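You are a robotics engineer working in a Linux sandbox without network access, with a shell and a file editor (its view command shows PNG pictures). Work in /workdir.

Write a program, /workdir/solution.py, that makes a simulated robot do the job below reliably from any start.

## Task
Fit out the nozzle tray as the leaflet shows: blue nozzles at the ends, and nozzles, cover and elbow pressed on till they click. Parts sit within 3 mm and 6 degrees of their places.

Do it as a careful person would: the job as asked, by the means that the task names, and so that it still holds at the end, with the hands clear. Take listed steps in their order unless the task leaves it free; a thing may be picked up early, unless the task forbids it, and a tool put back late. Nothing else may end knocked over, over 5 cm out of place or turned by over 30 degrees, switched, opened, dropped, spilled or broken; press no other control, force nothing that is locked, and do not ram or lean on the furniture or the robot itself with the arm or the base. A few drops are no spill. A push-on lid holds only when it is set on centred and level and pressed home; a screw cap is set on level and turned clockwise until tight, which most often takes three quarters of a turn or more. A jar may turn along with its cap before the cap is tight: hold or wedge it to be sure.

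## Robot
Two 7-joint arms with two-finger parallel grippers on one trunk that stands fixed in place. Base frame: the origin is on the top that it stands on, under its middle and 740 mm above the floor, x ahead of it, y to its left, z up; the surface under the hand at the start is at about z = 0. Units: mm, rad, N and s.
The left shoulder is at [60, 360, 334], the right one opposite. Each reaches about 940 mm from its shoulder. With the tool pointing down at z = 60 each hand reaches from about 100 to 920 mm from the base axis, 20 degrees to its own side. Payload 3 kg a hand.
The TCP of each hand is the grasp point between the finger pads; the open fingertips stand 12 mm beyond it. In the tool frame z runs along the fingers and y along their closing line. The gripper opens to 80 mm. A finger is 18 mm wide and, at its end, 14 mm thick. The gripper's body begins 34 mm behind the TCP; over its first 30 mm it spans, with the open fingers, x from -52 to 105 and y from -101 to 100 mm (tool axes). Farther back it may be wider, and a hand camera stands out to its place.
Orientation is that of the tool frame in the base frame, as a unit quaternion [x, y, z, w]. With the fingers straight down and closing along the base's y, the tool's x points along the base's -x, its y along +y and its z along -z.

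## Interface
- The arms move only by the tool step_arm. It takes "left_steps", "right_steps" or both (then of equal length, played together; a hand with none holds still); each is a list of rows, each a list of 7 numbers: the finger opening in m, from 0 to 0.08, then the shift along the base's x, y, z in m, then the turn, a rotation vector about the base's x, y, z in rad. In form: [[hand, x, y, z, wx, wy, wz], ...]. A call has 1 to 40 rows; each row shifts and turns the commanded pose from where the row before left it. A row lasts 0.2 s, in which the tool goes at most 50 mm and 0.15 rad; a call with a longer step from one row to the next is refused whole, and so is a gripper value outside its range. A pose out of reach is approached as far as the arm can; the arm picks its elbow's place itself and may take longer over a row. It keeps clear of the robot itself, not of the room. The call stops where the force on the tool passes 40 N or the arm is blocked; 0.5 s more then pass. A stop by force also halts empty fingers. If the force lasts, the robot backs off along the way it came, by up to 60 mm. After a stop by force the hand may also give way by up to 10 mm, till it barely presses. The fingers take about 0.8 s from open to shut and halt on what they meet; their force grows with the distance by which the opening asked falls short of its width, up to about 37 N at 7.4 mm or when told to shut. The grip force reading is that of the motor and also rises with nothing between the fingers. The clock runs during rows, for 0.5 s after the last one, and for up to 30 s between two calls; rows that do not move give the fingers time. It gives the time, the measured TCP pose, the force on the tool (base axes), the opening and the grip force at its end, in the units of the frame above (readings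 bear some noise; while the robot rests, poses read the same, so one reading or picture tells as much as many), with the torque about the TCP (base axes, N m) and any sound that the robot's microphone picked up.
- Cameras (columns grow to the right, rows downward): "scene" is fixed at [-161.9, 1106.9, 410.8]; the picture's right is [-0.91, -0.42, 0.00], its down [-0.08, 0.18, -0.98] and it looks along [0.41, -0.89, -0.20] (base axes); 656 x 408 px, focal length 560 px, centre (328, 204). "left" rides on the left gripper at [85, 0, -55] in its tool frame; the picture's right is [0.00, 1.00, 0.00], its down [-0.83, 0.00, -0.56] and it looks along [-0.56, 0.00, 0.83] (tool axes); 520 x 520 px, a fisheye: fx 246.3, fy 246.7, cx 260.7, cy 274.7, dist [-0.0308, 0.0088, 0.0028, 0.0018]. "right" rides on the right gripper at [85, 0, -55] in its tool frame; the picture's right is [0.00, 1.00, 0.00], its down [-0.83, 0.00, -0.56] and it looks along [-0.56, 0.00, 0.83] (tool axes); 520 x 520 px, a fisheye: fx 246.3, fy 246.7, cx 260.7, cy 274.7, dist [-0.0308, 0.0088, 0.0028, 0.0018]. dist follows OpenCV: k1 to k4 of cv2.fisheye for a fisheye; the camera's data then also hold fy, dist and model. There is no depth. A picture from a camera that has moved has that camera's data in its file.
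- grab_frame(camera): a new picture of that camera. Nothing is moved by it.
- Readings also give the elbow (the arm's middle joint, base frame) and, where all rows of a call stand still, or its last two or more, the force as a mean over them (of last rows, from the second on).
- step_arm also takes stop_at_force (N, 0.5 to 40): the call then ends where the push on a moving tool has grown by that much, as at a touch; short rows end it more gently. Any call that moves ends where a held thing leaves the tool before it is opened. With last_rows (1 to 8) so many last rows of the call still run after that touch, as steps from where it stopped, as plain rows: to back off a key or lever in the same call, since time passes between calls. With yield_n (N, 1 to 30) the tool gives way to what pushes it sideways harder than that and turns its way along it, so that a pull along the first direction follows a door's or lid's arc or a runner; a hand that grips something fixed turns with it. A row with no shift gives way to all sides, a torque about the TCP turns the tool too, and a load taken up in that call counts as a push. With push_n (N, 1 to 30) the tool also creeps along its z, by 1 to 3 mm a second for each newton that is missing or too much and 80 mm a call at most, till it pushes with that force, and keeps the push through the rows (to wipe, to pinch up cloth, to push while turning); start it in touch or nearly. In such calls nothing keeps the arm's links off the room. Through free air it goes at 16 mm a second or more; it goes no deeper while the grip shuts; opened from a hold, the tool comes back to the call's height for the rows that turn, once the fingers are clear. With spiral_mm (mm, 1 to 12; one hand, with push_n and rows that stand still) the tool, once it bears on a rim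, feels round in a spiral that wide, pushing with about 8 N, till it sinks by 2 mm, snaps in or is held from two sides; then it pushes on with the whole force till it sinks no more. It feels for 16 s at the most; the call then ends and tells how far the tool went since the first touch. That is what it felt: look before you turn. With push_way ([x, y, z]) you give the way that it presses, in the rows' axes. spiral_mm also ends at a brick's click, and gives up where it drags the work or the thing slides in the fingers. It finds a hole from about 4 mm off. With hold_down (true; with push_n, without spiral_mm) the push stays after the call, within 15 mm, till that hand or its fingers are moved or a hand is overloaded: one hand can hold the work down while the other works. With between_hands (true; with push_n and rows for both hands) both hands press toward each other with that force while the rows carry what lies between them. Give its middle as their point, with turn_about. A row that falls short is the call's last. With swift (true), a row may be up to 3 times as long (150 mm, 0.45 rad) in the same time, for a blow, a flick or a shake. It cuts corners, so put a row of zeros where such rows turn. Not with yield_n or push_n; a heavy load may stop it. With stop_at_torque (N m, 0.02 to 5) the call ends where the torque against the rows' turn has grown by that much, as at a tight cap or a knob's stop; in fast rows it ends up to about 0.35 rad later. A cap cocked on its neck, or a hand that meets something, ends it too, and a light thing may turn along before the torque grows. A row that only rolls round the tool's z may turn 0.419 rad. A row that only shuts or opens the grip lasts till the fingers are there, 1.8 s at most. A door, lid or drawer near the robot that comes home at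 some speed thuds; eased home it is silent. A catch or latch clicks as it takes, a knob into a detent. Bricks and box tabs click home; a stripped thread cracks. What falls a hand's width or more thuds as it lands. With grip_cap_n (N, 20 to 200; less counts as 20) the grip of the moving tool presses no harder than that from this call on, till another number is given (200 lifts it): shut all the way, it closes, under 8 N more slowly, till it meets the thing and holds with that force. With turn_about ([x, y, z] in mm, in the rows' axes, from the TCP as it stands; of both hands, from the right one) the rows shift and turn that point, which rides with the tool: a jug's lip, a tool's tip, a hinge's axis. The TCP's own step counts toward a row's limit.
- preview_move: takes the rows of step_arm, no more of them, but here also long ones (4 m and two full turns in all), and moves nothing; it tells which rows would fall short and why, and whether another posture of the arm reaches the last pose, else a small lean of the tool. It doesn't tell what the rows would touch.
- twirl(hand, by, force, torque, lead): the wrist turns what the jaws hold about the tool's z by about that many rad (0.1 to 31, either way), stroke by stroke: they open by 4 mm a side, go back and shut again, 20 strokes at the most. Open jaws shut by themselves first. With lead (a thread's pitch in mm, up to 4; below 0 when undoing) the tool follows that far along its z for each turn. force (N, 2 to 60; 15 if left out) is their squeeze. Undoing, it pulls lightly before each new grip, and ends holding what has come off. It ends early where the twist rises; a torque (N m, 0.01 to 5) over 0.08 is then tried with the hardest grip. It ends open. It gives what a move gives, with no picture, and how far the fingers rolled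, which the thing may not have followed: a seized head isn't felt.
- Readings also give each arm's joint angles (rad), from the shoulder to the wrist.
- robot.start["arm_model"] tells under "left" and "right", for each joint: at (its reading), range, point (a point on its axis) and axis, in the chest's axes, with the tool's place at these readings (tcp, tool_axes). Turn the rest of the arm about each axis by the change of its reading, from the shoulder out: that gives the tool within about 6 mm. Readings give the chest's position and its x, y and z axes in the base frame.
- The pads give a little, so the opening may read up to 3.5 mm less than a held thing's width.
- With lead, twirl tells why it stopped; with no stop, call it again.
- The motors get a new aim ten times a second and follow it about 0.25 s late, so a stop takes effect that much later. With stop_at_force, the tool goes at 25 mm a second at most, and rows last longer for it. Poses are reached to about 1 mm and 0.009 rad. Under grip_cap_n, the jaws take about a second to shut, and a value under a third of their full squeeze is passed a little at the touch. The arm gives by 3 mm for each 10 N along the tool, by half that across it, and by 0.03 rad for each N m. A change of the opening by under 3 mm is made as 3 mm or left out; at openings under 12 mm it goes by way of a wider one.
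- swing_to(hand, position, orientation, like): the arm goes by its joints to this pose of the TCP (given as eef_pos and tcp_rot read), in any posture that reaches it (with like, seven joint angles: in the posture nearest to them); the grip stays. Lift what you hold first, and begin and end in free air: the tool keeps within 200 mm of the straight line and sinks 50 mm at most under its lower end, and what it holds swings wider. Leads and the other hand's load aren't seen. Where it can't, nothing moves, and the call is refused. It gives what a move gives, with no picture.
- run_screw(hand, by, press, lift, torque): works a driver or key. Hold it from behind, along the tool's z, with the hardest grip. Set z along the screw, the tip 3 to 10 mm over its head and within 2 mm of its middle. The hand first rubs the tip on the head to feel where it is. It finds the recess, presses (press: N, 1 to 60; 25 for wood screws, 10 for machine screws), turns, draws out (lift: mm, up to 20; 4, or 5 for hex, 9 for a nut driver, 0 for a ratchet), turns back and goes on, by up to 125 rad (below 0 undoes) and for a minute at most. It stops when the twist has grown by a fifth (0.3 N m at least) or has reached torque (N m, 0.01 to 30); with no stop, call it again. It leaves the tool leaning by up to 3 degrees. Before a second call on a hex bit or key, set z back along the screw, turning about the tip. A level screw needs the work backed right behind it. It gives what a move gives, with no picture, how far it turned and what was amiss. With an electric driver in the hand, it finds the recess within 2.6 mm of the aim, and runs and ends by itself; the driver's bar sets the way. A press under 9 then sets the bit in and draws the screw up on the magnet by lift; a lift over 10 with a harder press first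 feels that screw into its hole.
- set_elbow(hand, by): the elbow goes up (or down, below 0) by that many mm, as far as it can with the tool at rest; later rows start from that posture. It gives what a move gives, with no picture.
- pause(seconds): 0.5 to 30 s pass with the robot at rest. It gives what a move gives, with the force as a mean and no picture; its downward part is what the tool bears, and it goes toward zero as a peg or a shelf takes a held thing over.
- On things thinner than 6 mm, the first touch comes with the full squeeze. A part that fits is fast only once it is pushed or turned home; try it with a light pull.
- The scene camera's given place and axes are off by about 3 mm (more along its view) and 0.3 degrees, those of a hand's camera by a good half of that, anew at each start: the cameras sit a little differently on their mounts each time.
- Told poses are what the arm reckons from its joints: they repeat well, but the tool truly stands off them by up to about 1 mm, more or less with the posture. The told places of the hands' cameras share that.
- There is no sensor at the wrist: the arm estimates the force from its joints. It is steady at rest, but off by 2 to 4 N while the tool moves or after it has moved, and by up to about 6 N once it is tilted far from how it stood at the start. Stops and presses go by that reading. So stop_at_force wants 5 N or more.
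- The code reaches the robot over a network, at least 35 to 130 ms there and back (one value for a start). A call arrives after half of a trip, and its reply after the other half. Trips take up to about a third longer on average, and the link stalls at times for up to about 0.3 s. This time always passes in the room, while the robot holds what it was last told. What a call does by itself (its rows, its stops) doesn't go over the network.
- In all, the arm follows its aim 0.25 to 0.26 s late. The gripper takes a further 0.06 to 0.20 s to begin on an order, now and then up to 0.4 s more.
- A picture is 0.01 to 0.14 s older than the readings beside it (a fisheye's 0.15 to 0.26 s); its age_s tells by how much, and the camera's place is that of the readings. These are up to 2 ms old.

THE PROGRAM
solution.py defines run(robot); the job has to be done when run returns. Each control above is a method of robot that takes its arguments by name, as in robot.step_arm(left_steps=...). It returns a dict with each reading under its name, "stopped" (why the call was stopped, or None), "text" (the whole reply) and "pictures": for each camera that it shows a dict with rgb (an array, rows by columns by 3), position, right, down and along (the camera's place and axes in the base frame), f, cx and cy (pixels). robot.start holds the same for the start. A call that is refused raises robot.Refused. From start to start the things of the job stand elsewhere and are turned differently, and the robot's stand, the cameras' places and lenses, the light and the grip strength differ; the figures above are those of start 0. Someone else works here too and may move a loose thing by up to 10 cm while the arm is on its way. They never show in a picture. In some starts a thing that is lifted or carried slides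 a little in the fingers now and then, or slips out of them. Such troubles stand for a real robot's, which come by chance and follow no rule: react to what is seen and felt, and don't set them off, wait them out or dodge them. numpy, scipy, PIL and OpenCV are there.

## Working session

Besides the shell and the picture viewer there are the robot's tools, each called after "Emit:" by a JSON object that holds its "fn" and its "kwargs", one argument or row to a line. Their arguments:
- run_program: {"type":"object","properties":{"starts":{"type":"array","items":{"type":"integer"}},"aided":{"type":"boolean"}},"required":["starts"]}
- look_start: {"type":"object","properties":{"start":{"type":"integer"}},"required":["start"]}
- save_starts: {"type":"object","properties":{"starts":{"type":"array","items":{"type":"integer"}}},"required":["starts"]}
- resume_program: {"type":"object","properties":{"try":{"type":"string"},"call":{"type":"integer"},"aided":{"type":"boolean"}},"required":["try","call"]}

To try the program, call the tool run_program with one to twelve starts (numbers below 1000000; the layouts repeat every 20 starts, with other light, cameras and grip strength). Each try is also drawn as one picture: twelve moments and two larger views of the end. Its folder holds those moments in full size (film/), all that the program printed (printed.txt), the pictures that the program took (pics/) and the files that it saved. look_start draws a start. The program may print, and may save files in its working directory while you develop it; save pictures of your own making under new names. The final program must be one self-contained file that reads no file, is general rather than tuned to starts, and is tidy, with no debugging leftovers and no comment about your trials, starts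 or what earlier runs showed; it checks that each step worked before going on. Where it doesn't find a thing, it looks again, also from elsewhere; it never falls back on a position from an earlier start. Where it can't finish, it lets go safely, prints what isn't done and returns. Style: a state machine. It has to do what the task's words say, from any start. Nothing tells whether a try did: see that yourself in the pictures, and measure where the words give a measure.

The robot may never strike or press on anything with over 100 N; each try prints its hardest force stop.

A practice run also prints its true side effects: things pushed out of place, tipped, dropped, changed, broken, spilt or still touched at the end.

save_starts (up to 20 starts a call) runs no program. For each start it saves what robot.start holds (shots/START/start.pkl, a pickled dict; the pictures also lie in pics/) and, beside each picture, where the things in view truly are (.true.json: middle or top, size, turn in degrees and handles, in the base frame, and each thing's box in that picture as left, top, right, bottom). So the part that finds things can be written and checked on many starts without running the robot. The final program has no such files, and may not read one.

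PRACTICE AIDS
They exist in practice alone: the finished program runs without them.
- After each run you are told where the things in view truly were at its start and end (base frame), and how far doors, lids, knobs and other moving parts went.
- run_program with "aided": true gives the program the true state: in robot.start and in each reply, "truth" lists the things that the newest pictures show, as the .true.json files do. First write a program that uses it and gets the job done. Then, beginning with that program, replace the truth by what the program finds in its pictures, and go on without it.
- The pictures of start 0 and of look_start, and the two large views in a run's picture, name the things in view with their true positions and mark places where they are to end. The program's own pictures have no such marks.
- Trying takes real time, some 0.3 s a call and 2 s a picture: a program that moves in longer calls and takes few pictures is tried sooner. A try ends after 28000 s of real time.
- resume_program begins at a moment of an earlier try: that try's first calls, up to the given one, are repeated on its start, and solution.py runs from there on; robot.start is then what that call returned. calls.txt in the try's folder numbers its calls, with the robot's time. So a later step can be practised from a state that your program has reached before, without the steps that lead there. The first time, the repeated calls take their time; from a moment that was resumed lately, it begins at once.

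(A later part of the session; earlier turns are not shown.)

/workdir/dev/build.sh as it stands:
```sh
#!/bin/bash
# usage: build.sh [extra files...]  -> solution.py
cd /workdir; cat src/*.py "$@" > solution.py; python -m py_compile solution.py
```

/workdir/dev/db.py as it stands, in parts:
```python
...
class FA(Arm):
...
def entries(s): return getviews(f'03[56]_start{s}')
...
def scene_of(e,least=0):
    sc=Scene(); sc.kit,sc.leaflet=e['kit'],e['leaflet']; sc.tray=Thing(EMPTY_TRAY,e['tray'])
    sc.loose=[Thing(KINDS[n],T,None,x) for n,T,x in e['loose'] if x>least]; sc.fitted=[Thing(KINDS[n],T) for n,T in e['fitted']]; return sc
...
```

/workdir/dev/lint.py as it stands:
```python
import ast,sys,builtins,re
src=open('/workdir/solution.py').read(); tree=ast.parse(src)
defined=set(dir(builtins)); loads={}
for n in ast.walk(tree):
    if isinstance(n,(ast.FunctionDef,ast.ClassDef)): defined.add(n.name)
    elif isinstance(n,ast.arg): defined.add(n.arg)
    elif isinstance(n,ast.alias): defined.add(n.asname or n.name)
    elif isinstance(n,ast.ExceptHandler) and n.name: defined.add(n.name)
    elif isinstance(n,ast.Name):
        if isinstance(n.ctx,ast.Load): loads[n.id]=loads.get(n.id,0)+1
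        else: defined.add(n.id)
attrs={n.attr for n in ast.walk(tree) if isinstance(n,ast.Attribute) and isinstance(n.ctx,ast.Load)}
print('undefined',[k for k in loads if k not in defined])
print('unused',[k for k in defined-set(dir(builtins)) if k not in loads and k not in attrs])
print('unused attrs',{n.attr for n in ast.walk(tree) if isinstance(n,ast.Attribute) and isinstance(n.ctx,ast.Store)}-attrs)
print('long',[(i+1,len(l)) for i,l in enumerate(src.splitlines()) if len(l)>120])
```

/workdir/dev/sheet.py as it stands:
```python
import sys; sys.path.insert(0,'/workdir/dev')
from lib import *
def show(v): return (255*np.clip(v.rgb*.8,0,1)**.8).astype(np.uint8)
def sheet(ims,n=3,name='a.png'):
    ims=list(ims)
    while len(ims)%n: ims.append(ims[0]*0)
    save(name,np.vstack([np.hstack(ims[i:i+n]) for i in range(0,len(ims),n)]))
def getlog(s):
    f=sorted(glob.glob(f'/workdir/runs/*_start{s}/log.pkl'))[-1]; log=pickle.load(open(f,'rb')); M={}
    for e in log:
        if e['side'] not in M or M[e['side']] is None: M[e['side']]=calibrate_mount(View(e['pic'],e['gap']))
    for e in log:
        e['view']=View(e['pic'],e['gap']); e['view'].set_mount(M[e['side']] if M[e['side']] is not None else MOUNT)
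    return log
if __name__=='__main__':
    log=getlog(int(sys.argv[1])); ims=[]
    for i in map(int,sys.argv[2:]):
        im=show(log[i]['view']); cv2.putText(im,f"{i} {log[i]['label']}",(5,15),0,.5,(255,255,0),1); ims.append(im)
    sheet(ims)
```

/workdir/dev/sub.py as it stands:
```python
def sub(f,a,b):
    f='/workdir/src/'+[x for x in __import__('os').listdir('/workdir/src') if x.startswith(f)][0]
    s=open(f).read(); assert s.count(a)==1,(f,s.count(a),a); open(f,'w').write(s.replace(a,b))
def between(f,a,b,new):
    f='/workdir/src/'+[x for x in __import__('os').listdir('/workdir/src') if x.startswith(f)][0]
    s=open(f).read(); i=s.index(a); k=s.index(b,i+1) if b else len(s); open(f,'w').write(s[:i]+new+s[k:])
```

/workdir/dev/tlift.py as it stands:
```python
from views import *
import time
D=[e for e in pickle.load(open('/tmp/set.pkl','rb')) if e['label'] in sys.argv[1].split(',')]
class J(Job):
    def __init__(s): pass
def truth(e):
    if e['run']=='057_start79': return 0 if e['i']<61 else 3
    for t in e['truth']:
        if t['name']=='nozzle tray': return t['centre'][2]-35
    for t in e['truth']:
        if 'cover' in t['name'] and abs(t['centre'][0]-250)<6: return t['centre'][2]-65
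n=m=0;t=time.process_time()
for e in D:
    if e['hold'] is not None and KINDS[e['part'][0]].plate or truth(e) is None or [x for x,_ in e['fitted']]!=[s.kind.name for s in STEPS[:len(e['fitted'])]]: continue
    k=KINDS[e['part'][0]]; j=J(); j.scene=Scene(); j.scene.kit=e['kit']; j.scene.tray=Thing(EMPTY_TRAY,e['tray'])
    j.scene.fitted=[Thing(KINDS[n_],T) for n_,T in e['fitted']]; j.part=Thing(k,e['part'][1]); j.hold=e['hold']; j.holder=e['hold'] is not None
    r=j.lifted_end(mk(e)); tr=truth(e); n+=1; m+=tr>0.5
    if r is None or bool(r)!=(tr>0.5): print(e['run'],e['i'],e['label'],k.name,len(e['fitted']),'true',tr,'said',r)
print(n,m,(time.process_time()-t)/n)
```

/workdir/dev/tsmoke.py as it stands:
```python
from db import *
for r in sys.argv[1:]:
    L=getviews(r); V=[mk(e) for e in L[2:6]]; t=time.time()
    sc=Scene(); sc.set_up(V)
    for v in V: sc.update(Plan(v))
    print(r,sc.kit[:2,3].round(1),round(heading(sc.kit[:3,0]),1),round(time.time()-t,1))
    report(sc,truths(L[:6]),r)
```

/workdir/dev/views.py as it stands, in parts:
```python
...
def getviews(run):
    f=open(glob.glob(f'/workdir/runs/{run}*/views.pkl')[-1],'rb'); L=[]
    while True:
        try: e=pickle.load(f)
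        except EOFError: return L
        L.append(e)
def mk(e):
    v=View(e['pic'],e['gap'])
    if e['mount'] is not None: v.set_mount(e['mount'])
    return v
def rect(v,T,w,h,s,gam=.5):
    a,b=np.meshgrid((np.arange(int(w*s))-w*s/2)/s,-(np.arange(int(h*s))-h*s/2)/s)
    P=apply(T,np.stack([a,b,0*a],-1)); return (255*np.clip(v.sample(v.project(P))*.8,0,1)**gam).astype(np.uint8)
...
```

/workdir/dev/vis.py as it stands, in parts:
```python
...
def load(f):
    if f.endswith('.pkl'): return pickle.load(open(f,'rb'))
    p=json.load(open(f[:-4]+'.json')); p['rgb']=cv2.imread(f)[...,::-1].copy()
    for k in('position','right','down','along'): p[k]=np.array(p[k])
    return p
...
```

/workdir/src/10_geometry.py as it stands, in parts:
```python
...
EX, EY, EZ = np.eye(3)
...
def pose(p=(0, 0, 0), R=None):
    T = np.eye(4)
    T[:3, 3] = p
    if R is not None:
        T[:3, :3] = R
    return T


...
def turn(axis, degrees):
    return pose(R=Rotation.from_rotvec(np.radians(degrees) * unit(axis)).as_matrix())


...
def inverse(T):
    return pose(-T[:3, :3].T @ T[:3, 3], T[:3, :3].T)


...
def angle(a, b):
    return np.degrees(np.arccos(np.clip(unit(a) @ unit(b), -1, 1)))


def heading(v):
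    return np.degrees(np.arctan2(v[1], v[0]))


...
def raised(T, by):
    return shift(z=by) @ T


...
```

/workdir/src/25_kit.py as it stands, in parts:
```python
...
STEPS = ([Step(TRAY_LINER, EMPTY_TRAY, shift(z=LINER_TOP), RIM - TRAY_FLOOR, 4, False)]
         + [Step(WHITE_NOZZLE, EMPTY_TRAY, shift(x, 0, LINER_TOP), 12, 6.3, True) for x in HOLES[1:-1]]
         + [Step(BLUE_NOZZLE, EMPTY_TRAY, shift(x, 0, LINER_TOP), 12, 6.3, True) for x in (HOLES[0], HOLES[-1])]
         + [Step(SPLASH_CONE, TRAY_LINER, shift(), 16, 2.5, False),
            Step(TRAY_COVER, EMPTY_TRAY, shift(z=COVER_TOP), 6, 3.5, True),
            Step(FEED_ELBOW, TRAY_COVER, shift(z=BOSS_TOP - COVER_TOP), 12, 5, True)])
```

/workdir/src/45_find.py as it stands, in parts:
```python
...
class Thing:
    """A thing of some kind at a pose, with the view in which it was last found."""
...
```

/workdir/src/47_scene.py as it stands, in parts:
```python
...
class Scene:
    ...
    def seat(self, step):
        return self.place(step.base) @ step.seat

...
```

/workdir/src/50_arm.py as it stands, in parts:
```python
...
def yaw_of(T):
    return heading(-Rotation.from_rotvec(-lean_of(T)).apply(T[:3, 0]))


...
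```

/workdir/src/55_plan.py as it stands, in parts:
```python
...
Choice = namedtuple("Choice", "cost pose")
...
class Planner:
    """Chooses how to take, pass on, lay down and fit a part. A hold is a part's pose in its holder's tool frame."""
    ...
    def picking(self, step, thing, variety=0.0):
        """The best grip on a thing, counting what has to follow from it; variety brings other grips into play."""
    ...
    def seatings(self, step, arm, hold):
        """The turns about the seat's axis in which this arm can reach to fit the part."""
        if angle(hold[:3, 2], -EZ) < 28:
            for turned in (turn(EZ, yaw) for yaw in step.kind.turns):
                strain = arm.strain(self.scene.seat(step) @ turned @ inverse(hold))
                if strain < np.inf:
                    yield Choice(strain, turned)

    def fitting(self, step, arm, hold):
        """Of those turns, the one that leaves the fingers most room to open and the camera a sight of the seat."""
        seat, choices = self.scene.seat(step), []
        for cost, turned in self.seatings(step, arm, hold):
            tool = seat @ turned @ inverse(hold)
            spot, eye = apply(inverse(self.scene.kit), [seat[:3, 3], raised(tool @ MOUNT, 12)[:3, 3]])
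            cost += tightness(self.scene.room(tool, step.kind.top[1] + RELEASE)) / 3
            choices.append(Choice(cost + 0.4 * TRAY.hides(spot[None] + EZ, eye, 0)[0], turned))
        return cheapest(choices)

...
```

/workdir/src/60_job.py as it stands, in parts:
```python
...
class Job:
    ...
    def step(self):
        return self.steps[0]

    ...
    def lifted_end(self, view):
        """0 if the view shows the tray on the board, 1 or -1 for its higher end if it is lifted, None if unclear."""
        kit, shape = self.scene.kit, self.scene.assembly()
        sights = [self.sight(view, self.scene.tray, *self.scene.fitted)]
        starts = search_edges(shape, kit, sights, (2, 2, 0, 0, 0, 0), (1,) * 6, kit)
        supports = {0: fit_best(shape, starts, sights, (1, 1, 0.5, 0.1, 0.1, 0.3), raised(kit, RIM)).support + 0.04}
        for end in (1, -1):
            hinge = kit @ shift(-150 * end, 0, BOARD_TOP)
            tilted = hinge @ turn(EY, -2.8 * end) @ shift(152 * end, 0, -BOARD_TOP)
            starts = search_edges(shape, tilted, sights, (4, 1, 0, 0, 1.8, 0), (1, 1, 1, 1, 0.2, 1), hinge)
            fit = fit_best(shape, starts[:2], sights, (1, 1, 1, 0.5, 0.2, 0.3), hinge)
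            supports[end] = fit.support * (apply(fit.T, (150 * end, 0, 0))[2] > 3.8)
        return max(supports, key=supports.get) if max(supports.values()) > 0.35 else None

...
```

```bash
cd /workdir; sed -i 's/if max(supports.values()) > 0.35 else None/if max(supports.values()) > 0.25 else None/' src/60_job.py; cd dev; sed -i "s/^    k=KINDS\[e\['part'\]\[0\]\]; j=J()/    if len(sys.argv)>2 and f\"{e['run']}:{e['i']}\" not in sys.argv[2:]: continue\n&/" tlift.py; python tlift.py draw_up,check_tray,wring 051_start30:60 051_start31:64 057_start79:70 057_start79:56; grep -n "self.sight(\|blockers(" ../src/*.py | cut -c1-150; cd ..; dev/build.sh dev/trace.py; python dev/lint.py | tail -5
```

```text
4 2 2.64701036975
../src/47_scene.py:54:    def blockers(self, *without):
../src/47_scene.py:130:        sights = [(plan.view, self.blockers() + own_hand(plan.view))]
../src/60_job.py:120:        return view, self.scene.blockers(*without) + own_hand(view) + held
../src/60_job.py:124:        kind, sights = self.part.kind, [self.sight(view, self.part)]
../src/60_job.py:144:        sights = [self.sight(view, base, *above) for view in views]
../src/60_job.py:161:        sights = [self.sight(view, self.scene.tray, *self.scene.fitted)]
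../src/60_job.py:263:        fit = fit_best(old.kind.shape, starts, [self.sight(view)], (2, 2, 3, 3, 3, 5), reaches=(5, 3, 2, 1.5))
../src/60_job.py:312:        sights = [self.sight(arm.look())]
../src/60_job.py:518:        sights = [self.sight(arm.look(), self.part)]
undefined ['experiment']
unused ['real', '_f', '__getattr__', '_', 'persistent_id', 'persistent_load', 'types', '__init__']
unused attrs set()
long [(433, 122), (1065, 122), (1124, 121), (1406, 122), (1421, 127), (1423, 121), (1736, 123), (1856, 121), (2002, 147), (2009, 376), (2012, 211), (2020, 162), (2021, 139), (2022, 224), (2023, 192), (2027, 128), (2035, 189), (2036, 122), (2043, 193), (2047, 137), (2048, 182), (2050, 312), (2055, 215), (2082, 138)]
```

Emit:
{"fn": "run_program", "kwargs": {
  "starts": [79,60,61,62,64,65],
  "aided": false
}}

```text
start 79: the program ran to its end; ended at 945 s after 497 calls; force stops 0; side effects: none; picture: runs/058_start79/film.png
truly, at the start (base frame, mm): tray liner middle [440.0, 80.0, 30.0], turned -90.0 degrees; splash cone middle [332.0, -193.0, 23.0], turned -156.0 degrees; white drip nozzle middle [347.0, 241.0, 20.0], turned -74.0 degrees; white drip nozzle middle [340.0, 112.0, 28.0], turned -90.0 degrees; blue drip nozzle middle [374.0, 137.0, 20.0], turned 60.0 degrees; white drip nozzle middle [388.0, 76.0, 20.0], turned -19.0 degrees; white drip nozzle middle [359.0, -79.0, 20.0], turned -41.0 degrees; blue drip nozzle middle [380.0, 28.0, 20.0], turned 55.0 degrees; tray cover middle [440.0, -300.0, 25.0], turned -90.0 degrees; feed elbow middle [384.0, -352.0, 20.0], turned -85.0 degrees; tray leaflet middle [614.0, -61.0, 133.0], turned -90.0 degrees; tray kit board middle [335.0, -110.0, 16.0], turned -90.0 degrees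; nozzle tray middle [250.0, -110.0, 35.0], turned -90.0 degrees
truly, at the end (base frame, mm): tray cover middle [250.0, -110.0, 65.0], turned -90.0 degrees; feed elbow middle [250.0, -120.0, 83.0], turned -90.0 degrees
cone: the left arm was halted: stopped in row 4 (left hand): the held thing left the tool; the commanded pose is now the measured one
elbow: the right arm was halted: stopped in row 5 (right hand): the held thing left the tool; the commanded pose is now the measured one
The tray is fitted out.

start 60: the program ran to its end; ended at 974 s after 486 calls; force stops 0; side effects: none; picture: runs/058_start60/film.png
truly, at the start (base frame, mm): tray liner middle [440.0, 80.0, 30.0], turned -90.0 degrees; splash cone middle [332.0, -154.0, 23.0], turned 41.0 degrees; white drip nozzle middle [351.0, 245.0, 20.0], turned 82.0 degrees; white drip nozzle middle [312.0, 99.0, 20.0], turned -26.0 degrees; blue drip nozzle middle [371.0, 178.0, 20.0], turned 35.0 degrees; white drip nozzle middle [340.0, 68.0, 28.0], turned -90.0 degrees; white drip nozzle middle [360.0, -76.0, 20.0], turned 59.0 degrees; blue drip nozzle middle [385.0, -7.0, 20.0], turned 105.0 degrees; tray cover middle [440.0, -300.0, 25.0], turned -90.0 degrees; feed elbow middle [332.0, -386.0, 20.0], turned -18.0 degrees; tray leaflet middle [624.0, -109.0, 133.0], turned -91.0 degrees; tray kit board middle [335.0, -110.0, 16.0], turned -90.0 degrees; nozzle tray middle [250.0, -110.0, 35.0], turned -90.0 degrees
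truly, at the end (base frame, mm): tray cover middle [251.0, -110.0, 65.0], turned -90.0 degrees; feed elbow middle [251.0, -120.0, 83.0], turned -90.0 degrees
The tray is fitted out.

start 61: the program ran to its end; ended at 1129 s after 545 calls; force stops 0; side effects: none; picture: runs/058_start61/film.png
truly, at the start (base frame, mm): tray liner middle [440.0, 80.0, 30.0], turned -90.0 degrees; splash cone middle [509.0, -21.0, 14.0], turned 89.0 degrees; white drip nozzle middle [355.0, 237.0, 20.0], turned -169.0 degrees; white drip nozzle middle [311.0, 107.0, 20.0], turned 161.0 degrees; blue drip nozzle middle [378.0, 186.0, 20.0], turned 62.0 degrees; white drip nozzle middle [340.0, 68.0, 28.0], turned -90.0 degrees; white drip nozzle middle [388.0, -19.0, 20.0], turned 44.0 degrees; blue drip nozzle middle [366.0, 34.0, 20.0], turned -17.0 degrees; tray cover middle [440.0, -300.0, 25.0], turned -90.0 degrees; feed elbow middle [372.0, -398.0, 20.0], turned 97.0 degrees; tray leaflet middle [620.0, -110.0, 133.0], turned -90.0 degrees; tray kit board middle [335.0, -110.0, 16.0], turned -90.0 degrees
truly, at the end (base frame, mm): tray cover middle [251.0, -110.0, 65.0], turned -90.0 degrees; feed elbow middle [251.0, -120.0, 83.0], turned -90.0 degrees
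white nozzle: the right arm was halted: stopped in row 5 (right hand): the held thing left the tool; the commanded pose is now the measured one
The tray is fitted out.

start 62: the program ran to its end; ended at 897 s after 462 calls; force stops 0; side effects: none; picture: runs/058_start62/film.png
truly, at the start (base frame, mm): tray liner middle [440.0, 80.0, 30.0], turned -90.0 degrees; splash cone middle [328.0, -245.0, 23.0], turned 41.0 degrees; white drip nozzle middle [310.0, 205.0, 20.0], turned -131.0 degrees; white drip nozzle middle [340.0, 112.0, 28.0], turned -90.0 degrees; blue drip nozzle middle [340.0, 156.0, 28.0], turned -90.0 degrees; white drip nozzle middle [379.0, 16.0, 20.0], turned -117.0 degrees; white drip nozzle middle [338.0, -94.0, 20.0], turned -26.0 degrees; blue drip nozzle middle [375.0, -34.0, 20.0], turned 82.0 degrees; tray cover middle [440.0, -300.0, 25.0], turned -90.0 degrees; feed elbow middle [335.0, -350.0, 31.0], turned -90.0 degrees; tray leaflet middle [618.0, -85.0, 133.0], turned -91.0 degrees; tray kit board middle [335.0, -110.0, 16.0], turned -90.0 degrees
truly, at the end (base frame, mm): tray cover middle [250.0, -111.0, 65.0], turned -90.0 degrees; feed elbow middle [250.0, -121.0, 83.0], turned -90.0 degrees
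white nozzle: the left arm was halted: stopped in row 9 (left hand): the held thing left the tool; the commanded pose is now the measured one
The tray is fitted out.

start 64: the program ran to its end; ended at 994 s after 470 calls; force stops 0; side effects: none; picture: runs/058_start64/film.png
truly, at the start (base frame, mm): tray liner middle [440.0, 80.0, 30.0], turned -90.0 degrees; splash cone middle [344.0, -275.0, 23.0], turned -73.0 degrees; white drip nozzle middle [318.0, 254.0, 20.0], turned 25.0 degrees; white drip nozzle middle [370.0, 121.0, 20.0], turned 78.0 degrees; blue drip nozzle middle [340.0, 156.0, 28.0], turned -90.0 degrees; white drip nozzle middle [385.0, 89.0, 20.0], turned -6.0 degrees; white drip nozzle middle [331.0, -63.0, 20.0], turned 86.0 degrees; blue drip nozzle middle [340.0, 24.0, 28.0], turned -90.0 degrees; tray cover middle [442.0, -246.0, 25.0], turned -94.0 degrees; feed elbow middle [373.0, -333.0, 20.0], turned -71.0 degrees; tray leaflet middle [612.0, -103.0, 133.0], turned -90.0 degrees; tray kit board middle [335.0, -110.0, 16.0], turned -90.0 degrees
truly, at the end (base frame, mm): tray cover middle [250.0, -110.0, 65.0], turned -90.0 degrees; feed elbow middle [250.0, -120.0, 83.0], turned -90.0 degrees
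The tray is fitted out.

start 65: the program ran to its end; ended at 1048 s after 491 calls; force stops 0; side effects: none; picture: runs/058_start65/film.png
truly, at the start (base frame, mm): tray liner middle [440.0, 80.0, 30.0], turned -90.0 degrees; splash cone middle [375.0, -191.0, 23.0], turned 151.0 degrees; white drip nozzle middle [340.0, 200.0, 28.0], turned -90.0 degrees; white drip nozzle middle [340.0, 112.0, 28.0], turned -90.0 degrees; blue drip nozzle middle [311.0, 153.0, 20.0], turned -114.0 degrees; white drip nozzle middle [377.0, 56.0, 20.0], turned 145.0 degrees; white drip nozzle middle [366.0, -45.0, 20.0], turned -143.0 degrees; blue drip nozzle middle [381.0, -5.0, 20.0], turned -73.0 degrees; tray cover middle [440.0, -300.0, 25.0], turned -90.0 degrees; feed elbow middle [362.0, -434.0, 20.0], turned -114.0 degrees; tray leaflet middle [622.0, -52.0, 133.0], turned -93.0 degrees; tray kit board middle [335.0, -110.0, 16.0], turned -90.0 degrees; nozzle tray middle [250.0, -110.0, 35.0], turned -90.0 degrees
truly, at the end (base frame, mm): tray cover middle [251.0, -110.0, 65.0], turned -90.0 degrees; feed elbow middle [251.0, -120.0, 83.0], turned -90.0 degrees
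The tray is fitted out.
```

```bash
cd /workdir; cat > dev/audit.py <<'EOF'
import sys,glob,re
for pat in sys.argv[1:]:
  for d in sorted(glob.glob(f'/workdir/runs/{pat}*')):
    T=open(d+'/trace.txt').read(); n=lambda s:T.count(s)
    chk=[(float(m[0]),float(m[1].split()[2])) for m in re.findall(r'fit check \S+ sup (\S+) at \[.*?\] d \[\s*(.*?)\]',T)]
    F=max(abs(float(x.split(',')[2])) for x in re.findall(r' F \[(.*?)\]',T))
    print(d.split('/')[-1],f"snap {n(' snap')} minchk {min(c[0] for c in chk):.2f} dz {max(abs(c[1]) for c in chk):.1f} Fz {F:.0f}",' '.join(f"{k} {n('== '+k)}" for k in 'hand_over lay_down wring rake reseat search recover'.split() if n('== '+k)), 'thud'*n('thud'))
EOF
python dev/audit.py 057 058; cat > dev/inner.py <<'EOF'
from views import *
ims=[]
for pat in sys.argv[1:]:
  for d in sorted(glob.glob(f'/workdir/runs/{pat}*')):
    r=d.split('/')[-1]; L=[e for e in getviews(r) if e['label'] in('check',) and e['part'][0]=='cone']
    if L: e=L[-1]; im=rect(mk(e),raised(e['kit'],48),330,80,1.6,.6); cv2.putText(im,r,(5,15),0,.5,(255,255,0),1); ims.append(im)
sheet(ims,2)
EOF
cd dev; python inner.py 058
```

```text
057_start63 snap 8 minchk 0.71 dz 1.2 Fz 19 hand_over 3 lay_down 1 wring 8 search 1 recover 1 
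057_start72 snap 8 minchk 0.72 dz 1.1 Fz 29 hand_over 5 lay_down 3 wring 8 reseat 1 search 2 recover 2 
057_start75 snap 8 minchk 0.70 dz 1.1 Fz 21 hand_over 4 lay_down 2 wring 8 
057_start79 snap 5 minchk 0.36 dz 0.5 Fz 34 hand_over 5 lay_down 3 wring 6 rake 9 search 2 recover 14 thud
058_start60 snap 8 minchk 0.52 dz 0.6 Fz 19 hand_over 6 lay_down 3 wring 7 
058_start61 snap 8 minchk 0.55 dz 1.0 Fz 24 hand_over 7 lay_down 4 wring 8 search 1 recover 1 
058_start62 snap 8 minchk 0.67 dz 0.9 Fz 30 hand_over 4 lay_down 2 wring 7 search 1 recover 1 thud
058_start64 snap 8 minchk 0.69 dz 1.1 Fz 23 hand_over 5 lay_down 2 wring 8 
058_start65 snap 8 minchk 0.62 dz 0.9 Fz 29 hand_over 5 lay_down 4 wring 7 
058_start79 snap 8 minchk 0.55 dz 1.0 Fz 22 hand_over 6 lay_down 1 wring 8 search 2 recover 2 
```

View /workdir/v/a.png

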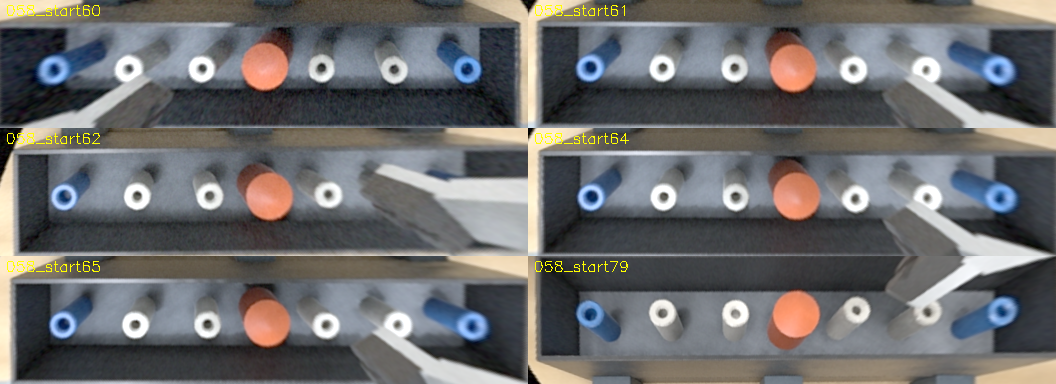

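```bash
cd /workdir; python - <<'EOF'
import json,glob
for s in range(40,60):
    out=[]
    seen={}
    for f in glob.glob(f'shots/{s}/pics/*.true.json'):
        d=json.load(open(f)); d=d if isinstance(d,list) else d.get('things',d)
        for t in d: seen[t['name']]=t
    print(s,[(n.split()[-1],seen[n]['centre'],seen[n]['yaw']) for n in('tray liner','tray cover') if n in seen],end='\n')
print(json.load(open(glob.glob('shots/40/pics/*scene.true.json')[0]))[:1] if 1 else '')
EOF
ls start0/pics; grep -h "tray liner middle\|tray cover middle" /dev/null; for r in runs/057* runs/058*; do grep -A3 "== present \[\(liner\|cover\)" $r/trace.txt | grep joints | head -2 | cut -c1-70 | tr '\n' ' '; echo; done
```

```text
40 [('liner', [440.0, 80.0, 30.0], -90.0), ('cover', [440.0, -300.0, 25.0], -90.0)]
41 [('liner', [440.0, 80.0, 30.0], -90.0), ('cover', [440.0, -300.0, 25.0], -90.0)]
42 [('liner', [440.0, 80.0, 30.0], -90.0), ('cover', [440.0, -300.0, 25.0], -90.0)]
43 [('liner', [440.0, 80.0, 30.0], -90.0), ('cover', [468.0, -248.0, 25.0], -87.0)]
44 [('liner', [440.0, 80.0, 30.0], -90.0), ('cover', [442.0, -246.0, 25.0], -94.0)]
45 [('liner', [440.0, 80.0, 30.0], -90.0), ('cover', [440.0, -300.0, 25.0], -90.0)]
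46 [('liner', [440.0, 180.0, 30.0], -90.0), ('cover', [440.0, -200.0, 25.0], -90.0)]
47 [('liner', [440.0, 80.0, 30.0], -90.0), ('cover', [464.0, -300.0, 25.0], -94.0)]
48 [('liner', [440.0, 80.0, 30.0], -90.0), ('cover', [440.0, -300.0, 25.0], -90.0)]
49 [('liner', [440.0, 180.0, 30.0], -90.0), ('cover', [440.0, -200.0, 25.0], -90.0)]
50 [('liner', [440.0, 80.0, 30.0], -90.0), ('cover', [440.0, -300.0, 25.0], -90.0)]
51 [('liner', [440.0, 80.0, 30.0], -90.0), ('cover', [440.0, -300.0, 25.0], -90.0)]
52 [('liner', [440.0, 80.0, 30.0], -90.0), ('cover', [440.0, -300.0, 25.0], -90.0)]
53 [('liner', [440.0, -20.0, 30.0], -90.0), ('cover', [469.0, -339.0, 25.0], 93.0)]
54 [('liner', [440.0, 180.0, 30.0], -90.0), ('cover', [440.0, -200.0, 25.0], -90.0)]
55 [('liner', [440.0, 80.0, 30.0], -90.0), ('cover', [440.0, -300.0, 25.0], -90.0)]
56 [('liner', [440.0, -20.0, 30.0], -90.0), ('cover', [440.0, -400.0, 25.0], -90.0)]
57 [('liner', [440.0, 80.0, 30.0], -90.0), ('cover', [440.0, -300.0, 25.0], -90.0)]
58 [('liner', [440.0, 80.0, 30.0], -90.0), ('cover', [417.0, -243.0, 25.0], 91.0)]
59 [('liner', [440.0, 80.0, 30.0], -90.0), ('cover', [440.0, -300.0, 25.0], -90.0)]
000_left.json
000_left.png
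000_right.json
000_right.png
000_scene.json
000_scene.png
   joints left [ 213. -110.  122.] yaw 180 lean 0 [ 0.3  0.3  0.9  2.4    joints left [ 214. -110.  122.] yaw 180 lean 2 [ 0.2  0.4  1.   2.4 
   joints left [ 216. -110.  122.] yaw -180 lean 1 [ 0.4  0.3  0.8  2.    joints left [ 216. -110.  122.] yaw -180 lean 2 [ 0.9  0.2  0.3  2. 
   joints left [ 213. -111.  122.] yaw -180 lean 0 [ 0.3  0.3  0.9  2.    joints left [ 213. -111.  122.] yaw -180 lean 2 [ 0.2  0.4  1.   2. 
   joints left [ 215. -110.  122.] yaw 180 lean 0 [ 0.3  0.4  0.9  2.4 
   joints left [ 215. -111.  122.] yaw -180 lean 1 [ 0.3  0.4  0.9  2.    joints left [ 216. -110.  122.] yaw 180 lean 2 [ 0.3  0.4  0.9  2.4 
   joints left [ 216. -110.  122.] yaw 180 lean 0 [ 0.3  0.3  0.9  2.4    joints left [ 216. -110.  122.] yaw 180 lean 2 [-0.   0.6  1.2  2.3 
   joints left [ 214. -108.  122.] yaw 180 lean 0 [ 0.4  0.3  0.8  2.4    joints left [ 215. -108.  122.] yaw 180 lean 2 [ 0.2  0.4  1.   2.4 
   joints left [ 215. -111.  122.] yaw 180 lean 0 [ 0.2  0.4  1.   2.4    joints left [ 216. -111.  122.] yaw -180 lean 2 [ 0.2  0.4  1.   2. 
   joints left [ 215. -110.  122.] yaw 180 lean 0 [ 0.3  0.4  0.9  2.4    joints left [ 215. -110.  122.] yaw -180 lean 2 [ 0.3  0.4  0.9  2. 
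   joints left [ 213. -109.  122.] yaw 180 lean 0 [ 0.3  0.3  0.9  2.4    joints left [ 214. -109.  122.] yaw 180 lean 2 [ 0.2  0.4  1.   2.4 Traceback (most recent call last):
  File "<stdin>", line 9, in <module>
KeyError: slice(None, 1, None)
```

View /workdir/runs/058_start64/film.png

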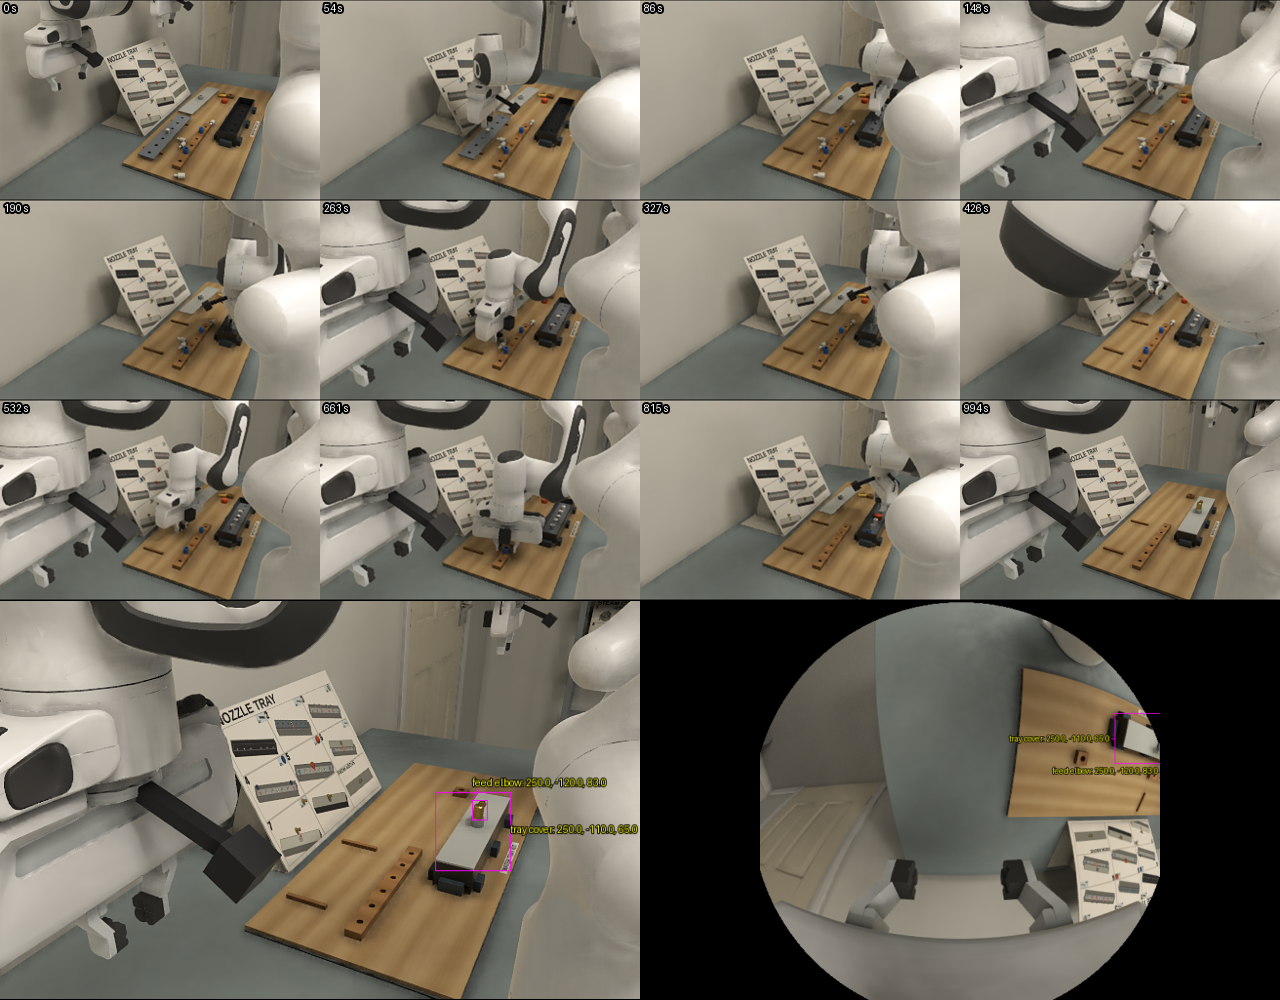

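```bash
cd /workdir; cat dev/tplan.py; grep -n "HALF_ROUND" src/*.py | cut -c1-140
```

```text
from db import *
for s in map(int,sys.argv[1:]):
    sc=scene_of(entries(s)[-1],.6); pl=Planner(sc,[FA('left'),FA('right')]); print('start',s)
    for st in STEPS:
        t0=time.time(); ch=[(pl.picking(st,t),t) for t in sc.loose if t.kind is st.kind]
        if not ch: print('  none seen',st.kind.name); continue
        g,t=min(ch,key=lambda x:x[0].cost); dt=time.time()-t0
        if g.arm is None: print('  NONE',st.kind.name); continue
        h=inverse(g.tool)@t.T; a,b=pl.fitting(st,g.arm,h),pl.taking(st,g.arm,h,g.width); room=sc.room(g.tool,g.opening); sc.loose.remove(t); x=''
        if min(a.cost,b.cost)>10 or g.makeshift: t0=time.time(); c=pl.laying(t,g.arm,h); x=f'lay {c.cost:.1f} {c.pose[:3,3].round()} {time.time()-t0:.1f}s'
        elif a.cost<b.cost: x=f'yaw {yaw_of(sc.seat(st)@a.pose@inverse(h)):.0f}'
        if room<3 or g.cost>6: print(f"  {'M' if g.makeshift else ' '} {st.kind.name[:5]} {t.middle.round()} ax {heading(t.T[:3,2]):.0f} {g.arm.side[0]} c{g.cost:.1f} w{g.width:.1f} o{g.opening:.0f} z{g.tool[2,3]-24:.1f} yaw {yaw_of(g.tool):.0f} lean {angle(g.tool[:3,2],-EZ):.0f} room {room:.1f} fit {a.cost:.1f} take {b.cost:.1f} {dt:.1f}s {x}")
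        sc.fitted.append(Thing(st.kind,sc.seat(st)))
src/25_kit.py:86:ROUND, HALF_ROUND = range(0, 360, 15), range(0, 180, 3)
src/25_kit.py:95:TRAY_LINER = Kind("liner", LINER, {"liner": 1}, 54, [(shift(z=z), HALF_ROUND) for z in (4, 12, 22, 50)], [0, 180],
src/25_kit.py:97:TRAY_COVER = Kind("cover", COVER, {"cover": 1, "white": 0.5}, 62, [(shift(z=z), HALF_ROUND) for z in (10, 52)],
```

```bash
cd /workdir/dev; cat > tflip.py <<'EOF'
from db import *
for s in range(40,60):
    sc=scene_of(entries(s)[-1],.6); pl=Planner(sc,[FA('left'),FA('right')]); o=f'{s} y0 {sc.kit[1,3]:.0f} leaf {sc.leaflet[0,3]:.0f}'
    for k,st in enumerate(STEPS):
        ts=[t for t in sc.loose if t.kind is st.kind]
        if not ts: continue
        t=ts[0]
        if st.kind.plate:
            if t.T[:3,0]@sc.kit[:3,0]<0: t.T=t.T@turn(EZ,180)
            for turns in ([0],[180]):
                full=st.kind.turns; seatings=Planner.seatings
                Planner.seatings=lambda self,step,arm,hold:[c for c in seatings(self,step,arm,hold) if abs(abs(heading(c.pose[:3,0]))-turns[0])<1]
                g=pl.picking(st,t); Planner.seatings=seatings
                o+=f" | {st.kind.name[:2]}{turns[0]} {g.arm.side[0]} {g.cost:.1f} y{yaw_of(g.tool):.0f} r{g.room:.1f}"
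        sc.loose.remove(t); sc.fitted.append(Thing(st.kind,sc.seat(st)))
    print(o)
EOF
python tflip.py
```

```text
40 y0 -112 leaf 528 | li0 l 0.5 y180 r3.5 | li180 l 0.5 y-0 r3.5 | co0 l 1.1 y180 r3.6 | co180 l 1.2 y-0 r3.6
41 y0 -110 leaf 524 | li0 l 1.2 y180 r3.3 | li180 l 1.1 y-0 r3.3 | co0 l 1.1 y-180 r3.6 | co180 l 1.2 y0 r3.6
42 y0 -110 leaf 523 | li0 l 0.4 y180 r3.6 | li180 l 0.4 y-0 r3.6 | co0 l 0.9 y180 r3.5 | co180 l 0.9 y-0 r3.5
43 y0 -110 leaf 529 | li0 l 0.4 y-180 r3.8 | li180 l 0.4 y0 r3.8 | co0 l 1.2 y3 r3.3 | co180 l 1.1 y3 r3.3
44 y0 -110 leaf 515 | li0 l 0.5 y180 r3.5 | li180 l 0.5 y-0 r3.5 | co0 l 0.5 y-4 r3.6 | co180 l 0.4 y-4 r3.6
45 y0 -109 leaf 529 | li0 l 0.9 y-180 r3.3 | li180 l 0.9 y0 r3.3 | co0 l 0.9 y-180 r3.7 | co180 l 1.0 y0 r3.7
46 y0 -10 leaf 521 | li0 r 0.4 y-180 r3.7 | li180 l 0.4 y0 r3.7 | co0 l 0.4 y180 r3.6 | co180 r 0.4 y-0 r3.6
47 y0 -109 leaf 532 | li0 l 0.6 y180 r3.5 | li180 l 0.5 y-0 r3.5 | co0 l 1.9 y-4 r3.5 | co180 r 1.7 y-4 r3.5
48 y0 -111 leaf 532 | li0 l 0.4 y180 r3.5 | li180 l 0.4 y-0 r3.5 | co0 l 1.3 y-180 r3.4 | co180 l 1.4 y0 r3.4
49 y0 -11 leaf 526 | li0 r 0.6 y180 r3.4 | li180 l 0.6 y-0 r3.4 | co0 l 0.4 y180 r3.6 | co180 r 0.4 y-0 r3.6
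50 y0 -111 leaf 533 | li0 l 0.4 y180 r3.5 | li180 l 0.4 y-0 r3.5 | co0 l 1.1 y-180 r3.8 | co180 l 1.1 y0 r3.8
51 y0 -111 leaf 522 | li0 l 0.6 y-180 r3.4 | li180 l 0.6 y0 r3.4 | co0 l 1.0 y-180 r3.5 | co180 l 1.1 y0 r3.5
52 y0 -110 leaf 521 | li0 l 0.4 y179 r3.5 | li180 l 0.4 y-1 r3.5 | co0 l 1.1 y180 r3.6 | co180 l 1.2 y-0 r3.6
53 y0 -209 leaf 537 | li0 l 0.4 y180 r3.5 | li180 l 0.4 y-0 r3.5 | co0 r 7.1 y2 r3.5 | co180 r 7.1 y2 r3.5
54 y0 -11 leaf 524 | li0 r 0.4 y180 r3.6 | li180 l 0.4 y-0 r3.6 | co0 l 0.4 y180 r3.6 | co180 r 0.4 y-0 r3.6
55 y0 -111 leaf 527 | li0 l 0.4 y180 r3.6 | li180 l 0.4 y-0 r3.6 | co0 l 1.1 y180 r3.6 | co180 l 1.1 y-0 r3.6
56 y0 -211 leaf 532 | li0 l 0.7 y-180 r3.4 | li180 l 0.7 y0 r3.4 | co0 r 7.1 y0 r3.5 | co180 r 7.1 y0 r3.5
57 y0 -110 leaf 522 | li0 l 0.4 y180 r3.6 | li180 l 0.4 y-0 r3.6 | co0 l 1.0 y180 r3.6 | co180 l 1.1 y-0 r3.6
58 y0 -110 leaf 525 | li0 l 0.4 y180 r3.6 | li180 l 0.4 y-0 r3.6 | co0 l 1.1 y-179 r3.3 | co180 l 1.1 y1 r3.3
59 y0 -110 leaf 521 | li0 l 0.4 y179 r3.5 | li180 l 0.4 y-1 r3.5 | co0 l 1.0 y-180 r3.5 | co180 l 1.1 y0 r3.5
```

```bash
cd /workdir; cat > /tmp/ed.py <<'EOF'
from sub import *
sub('25_','range(0, 360, 15), range(0, 180, 3)','range(0, 360, 15), range(-180, 0, 3)')
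between('55_','''        """The turns about the seat's axis in which''','''    def fitting(''','''        """The turns about the seat's axis in which this arm can fit the part; a long one is better not swung round."""
        if angle(hold[:3, 2], -EZ) < 28:
            for yaw in step.kind.turns:
                strain = arm.strain(self.scene.seat(step) @ turn(EZ, yaw) @ inverse(hold))
                if strain < np.inf:
                    yield Choice(strain + step.kind.plate * yaw / 200, turn(EZ, yaw))

''')
EOF
cd dev; PYTHONPATH=. python /tmp/ed.py; python tsmoke.py 058_start60 2>&1 | tail -2; cd ..; dev/build.sh dev/trace.py
```

```text
058_start60 [ 251.  -110.4] -90.0 34.5
058_start60 FALSE white nozzle [535.  49.   8.] 0.49; FALSE cover [ 442. -299.   23.] 0.81; FALSE elbow [ 332. -386.   21.] 0.83; FALSE cone [ 335. -155.   23.] 0.90; FALSE white nozzle [314.  98.  20.] 0.87; FALSE white nozzle [362. -76.  20.] 0.74; FALSE liner [444.  79.  27.] 0.85; FALSE blue nozzle [373. 178.  20.] 0.87; FALSE blue nozzle [387.  -6.  20.] 0.83; FALSE white nozzle [352. 245.  20.] 0.89; FALSE white nozzle [342.  69.  28.] 0.85
```

Emit:
{"fn": "run_program", "kwargs": {
  "starts": [66,67,68,73,76,78],
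  "aided": false
}}

```text
start 66: the program ran to its end; ended at 1319 s after 554 calls; force stops 0; side effects: none; picture: runs/059_start66/film.png
truly, at the start (base frame, mm): tray liner middle [440.0, 180.0, 30.0], turned -90.0 degrees; splash cone middle [347.0, -31.0, 23.0], turned 52.0 degrees; white drip nozzle middle [375.0, 290.0, 20.0], turned 22.0 degrees; white drip nozzle middle [318.0, 212.0, 20.0], turned 91.0 degrees; blue drip nozzle middle [340.0, 256.0, 28.0], turned -90.0 degrees; white drip nozzle middle [391.0, 171.0, 20.0], turned 29.0 degrees; white drip nozzle middle [376.0, 99.0, 20.0], turned -149.0 degrees; blue drip nozzle middle [340.0, 124.0, 28.0], turned -90.0 degrees; tray cover middle [440.0, -200.0, 25.0], turned -90.0 degrees; feed elbow middle [348.0, -272.0, 20.0], turned 68.0 degrees; tray leaflet middle [616.0, 11.0, 133.0], turned -92.0 degrees; tray kit board middle [335.0, -10.0, 16.0], turned -90.0 degrees
truly, at the end (base frame, mm): tray cover middle [251.0, -10.0, 65.0], turned -90.0 degrees; feed elbow middle [250.0, -20.0, 83.0], turned -92.0 degrees
blue nozzle: the right arm was halted: out of reach
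cover: it is not under the hand
elbow: the left arm was halted: stopped in row 4 (left hand): the held thing left the tool; the commanded pose is now the measured one
elbow: the left arm was halted: stopped in row 5 (left hand): the held thing left the tool; the commanded pose is now the measured one
elbow: the right arm was halted: stopped in row 4 (right hand): the held thing left the tool; the commanded pose is now the measured one
The tray is fitted out.

start 67: the program ran to its end; ended at 1388 s after 587 calls; force stops 0; side effects: none; picture: runs/059_start67/film.png
truly, at the start (base frame, mm): tray liner middle [440.0, 80.0, 30.0], turned -90.0 degrees; splash cone middle [381.0, -78.0, 23.0], turned 85.0 degrees; white drip nozzle middle [270.0, 377.0, 8.0], turned -42.0 degrees; white drip nozzle middle [310.0, 133.0, 20.0], turned 96.0 degrees; blue drip nozzle middle [385.0, 168.0, 20.0], turned 31.0 degrees; white drip nozzle middle [386.0, 40.0, 20.0], turned 169.0 degrees; white drip nozzle middle [364.0, -22.0, 20.0], turned 7.0 degrees; blue drip nozzle middle [364.0, 10.0, 20.0], turned 147.0 degrees; tray cover middle [464.0, -300.0, 25.0], turned -94.0 degrees; feed elbow middle [326.0, -376.0, 20.0], turned 81.0 degrees; tray leaflet middle [626.0, -123.0, 133.0], turned -89.0 degrees; tray kit board middle [335.0, -110.0, 16.0], turned -90.0 degrees; nozzle tray middle [250.0, -110.0, 35.0], turned -90.0 degrees
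truly, at the end (base frame, mm): tray cover middle [251.0, -111.0, 65.0], turned -90.0 degrees; feed elbow middle [251.0, -121.0, 83.0], turned -90.0 degrees
white nozzle: it is not under the hand
The tray is fitted out.

start 68: the program ran to its end; ended at 1049 s after 494 calls; force stops 0; side effects: none; picture: runs/059_start68/film.png
truly, at the start (base frame, mm): tray liner middle [440.0, 80.0, 30.0], turned -90.0 degrees; splash cone middle [383.0, -116.0, 23.0], turned 125.0 degrees; white drip nozzle middle [386.0, 304.0, 8.0], turned -48.0 degrees; white drip nozzle middle [381.0, 115.0, 20.0], turned 117.0 degrees; blue drip nozzle middle [340.0, 156.0, 28.0], turned -90.0 degrees; white drip nozzle middle [340.0, 68.0, 28.0], turned -90.0 degrees; white drip nozzle middle [340.0, -20.0, 28.0], turned -90.0 degrees; blue drip nozzle middle [380.0, 45.0, 20.0], turned -135.0 degrees; tray cover middle [440.0, -300.0, 25.0], turned -90.0 degrees; feed elbow middle [368.0, -325.0, 20.0], turned -82.0 degrees; tray leaflet middle [625.0, -105.0, 133.0], turned -89.0 degrees; tray kit board middle [335.0, -110.0, 16.0], turned -90.0 degrees; nozzle tray middle [250.0, -110.0, 35.0], turned -90.0 degrees
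truly, at the end (base frame, mm): tray cover middle [251.0, -110.0, 65.0], turned -90.0 degrees; feed elbow middle [251.0, -120.0, 83.0], turned -90.0 degrees
white nozzle: it is not under the hand
white nozzle: the fingers closed to 17.9 mm, not on 16 mm
white nozzle: the left arm was halted: out of reach
white nozzle: the fingers closed to 17.9 mm, not on 16 mm
white nozzle: the left arm was halted: out of reach
The tray is fitted out.

start 73: the program ran to its end; ended at 1010 s after 472 calls; force stops 0; side effects: none; picture: runs/059_start73/film.png
truly, at the start (base frame, mm): tray liner middle [440.0, -20.0, 30.0], turned -90.0 degrees; splash cone middle [386.0, -234.0, 23.0], turned 12.0 degrees; white drip nozzle middle [389.0, 133.0, 20.0], turned 0.0 degrees; white drip nozzle middle [379.0, 28.0, 20.0], turned 176.0 degrees; blue drip nozzle middle [340.0, 56.0, 28.0], turned -90.0 degrees; white drip nozzle middle [340.0, -32.0, 28.0], turned -90.0 degrees; white drip nozzle middle [351.0, -189.0, 20.0], turned 174.0 degrees; blue drip nozzle middle [375.0, -52.0, 20.0], turned -115.0 degrees; tray cover middle [469.0, -339.0, 25.0], turned 93.0 degrees; feed elbow middle [355.0, -470.0, 20.0], turned -158.0 degrees; tray leaflet middle [630.0, -206.0, 133.0], turned -89.0 degrees
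truly, at the end (base frame, mm): tray cover middle [251.0, -211.0, 65.0], turned 90.0 degrees; feed elbow middle [251.0, -221.0, 83.0], turned -90.0 degrees
The tray is fitted out.

start 76: the program ran to its end; ended at 1075 s after 477 calls; force stops 0; side effects: wt tray is still touched; picture: runs/059_start76/film.png
truly, at the start (base frame, mm): tray liner middle [440.0, -20.0, 30.0], turned -90.0 degrees; splash cone middle [330.0, -410.0, 23.0], turned 2.0 degrees; white drip nozzle middle [340.0, 153.0, 20.0], turned 175.0 degrees; white drip nozzle middle [315.0, 60.0, 20.0], turned 49.0 degrees; blue drip nozzle middle [369.0, 97.0, 20.0], turned -11.0 degrees; white drip nozzle middle [377.0, -31.0, 20.0], turned -128.0 degrees; white drip nozzle middle [381.0, -108.0, 20.0], turned 130.0 degrees; blue drip nozzle middle [340.0, -76.0, 28.0], turned -90.0 degrees; tray cover middle [440.0, -400.0, 25.0], turned -90.0 degrees; feed elbow middle [348.0, -490.0, 20.0], turned 142.0 degrees; tray leaflet middle [626.0, -249.0, 133.0], turned -90.0 degrees; tray kit board middle [335.0, -210.0, 16.0], turned -90.0 degrees; nozzle tray middle [250.0, -210.0, 35.0], turned -90.0 degrees
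truly, at the end (base frame, mm): tray liner middle [329.0, 600.0, 286.0], turned 1.0 degrees; splash cone middle [331.0, 600.0, 290.0], turned 94.0 degrees; white drip nozzle middle [293.0, 600.0, 293.0], turned -159.0 degrees; white drip nozzle middle [404.0, 601.0, 262.0], turned -136.0 degrees; blue drip nozzle middle [447.0, 602.0, 251.0], turned -105.0 degrees; white drip nozzle middle [362.0, 601.0, 274.0], turned -161.0 degrees; white drip nozzle middle [250.0, 599.0, 304.0], turned -136.0 degrees; tray cover middle [440.0, -400.0, 25.0], turned -90.0 degrees; feed elbow middle [348.0, -490.0, 20.0], turned 142.0 degrees; nozzle tray middle [327.0, 600.0, 281.0], turned 1.0 degrees
cone: it does not sit in its seat
cone: it is not where it was seen
No cone is to be seen within reach.
Not done: cone, cover, elbow

start 78: the program ran to its end; ended at 1238 s after 541 calls; force stops 0; side effects: none; picture: runs/059_start78/film.png
truly, at the start (base frame, mm): tray liner middle [440.0, 80.0, 30.0], turned -90.0 degrees; splash cone middle [350.0, -269.0, 23.0], turned -24.0 degrees; white drip nozzle middle [360.0, 235.0, 20.0], turned 45.0 degrees; white drip nozzle middle [311.0, 101.0, 20.0], turned 95.0 degrees; blue drip nozzle middle [383.0, 177.0, 20.0], turned 119.0 degrees; white drip nozzle middle [391.0, 72.0, 20.0], turned 69.0 degrees; white drip nozzle middle [389.0, 10.0, 20.0], turned 53.0 degrees; blue drip nozzle middle [340.0, 24.0, 28.0], turned -90.0 degrees; tray cover middle [417.0, -243.0, 25.0], turned 91.0 degrees; feed elbow middle [336.0, -373.0, 20.0], turned 25.0 degrees; tray leaflet middle [620.0, -34.0, 133.0], turned -91.0 degrees; tray kit board middle [335.0, -110.0, 16.0], turned -90.0 degrees; nozzle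 tray middle [250.0, -110.0, 35.0], turned -90.0 degrees
truly, at the end (base frame, mm): tray cover middle [250.0, -111.0, 65.0], turned 90.0 degrees; feed elbow middle [250.0, -121.0, 83.0], turned -90.0 degrees
blue nozzle: the fingers closed to 17.8 mm, not on 16 mm
blue nozzle: the left arm was halted: out of reach
blue nozzle: the fingers closed to 17.8 mm, not on 16 mm
blue nozzle: the left arm was halted: out of reach
elbow: it is not under the hand
The tray is fitted out.
```

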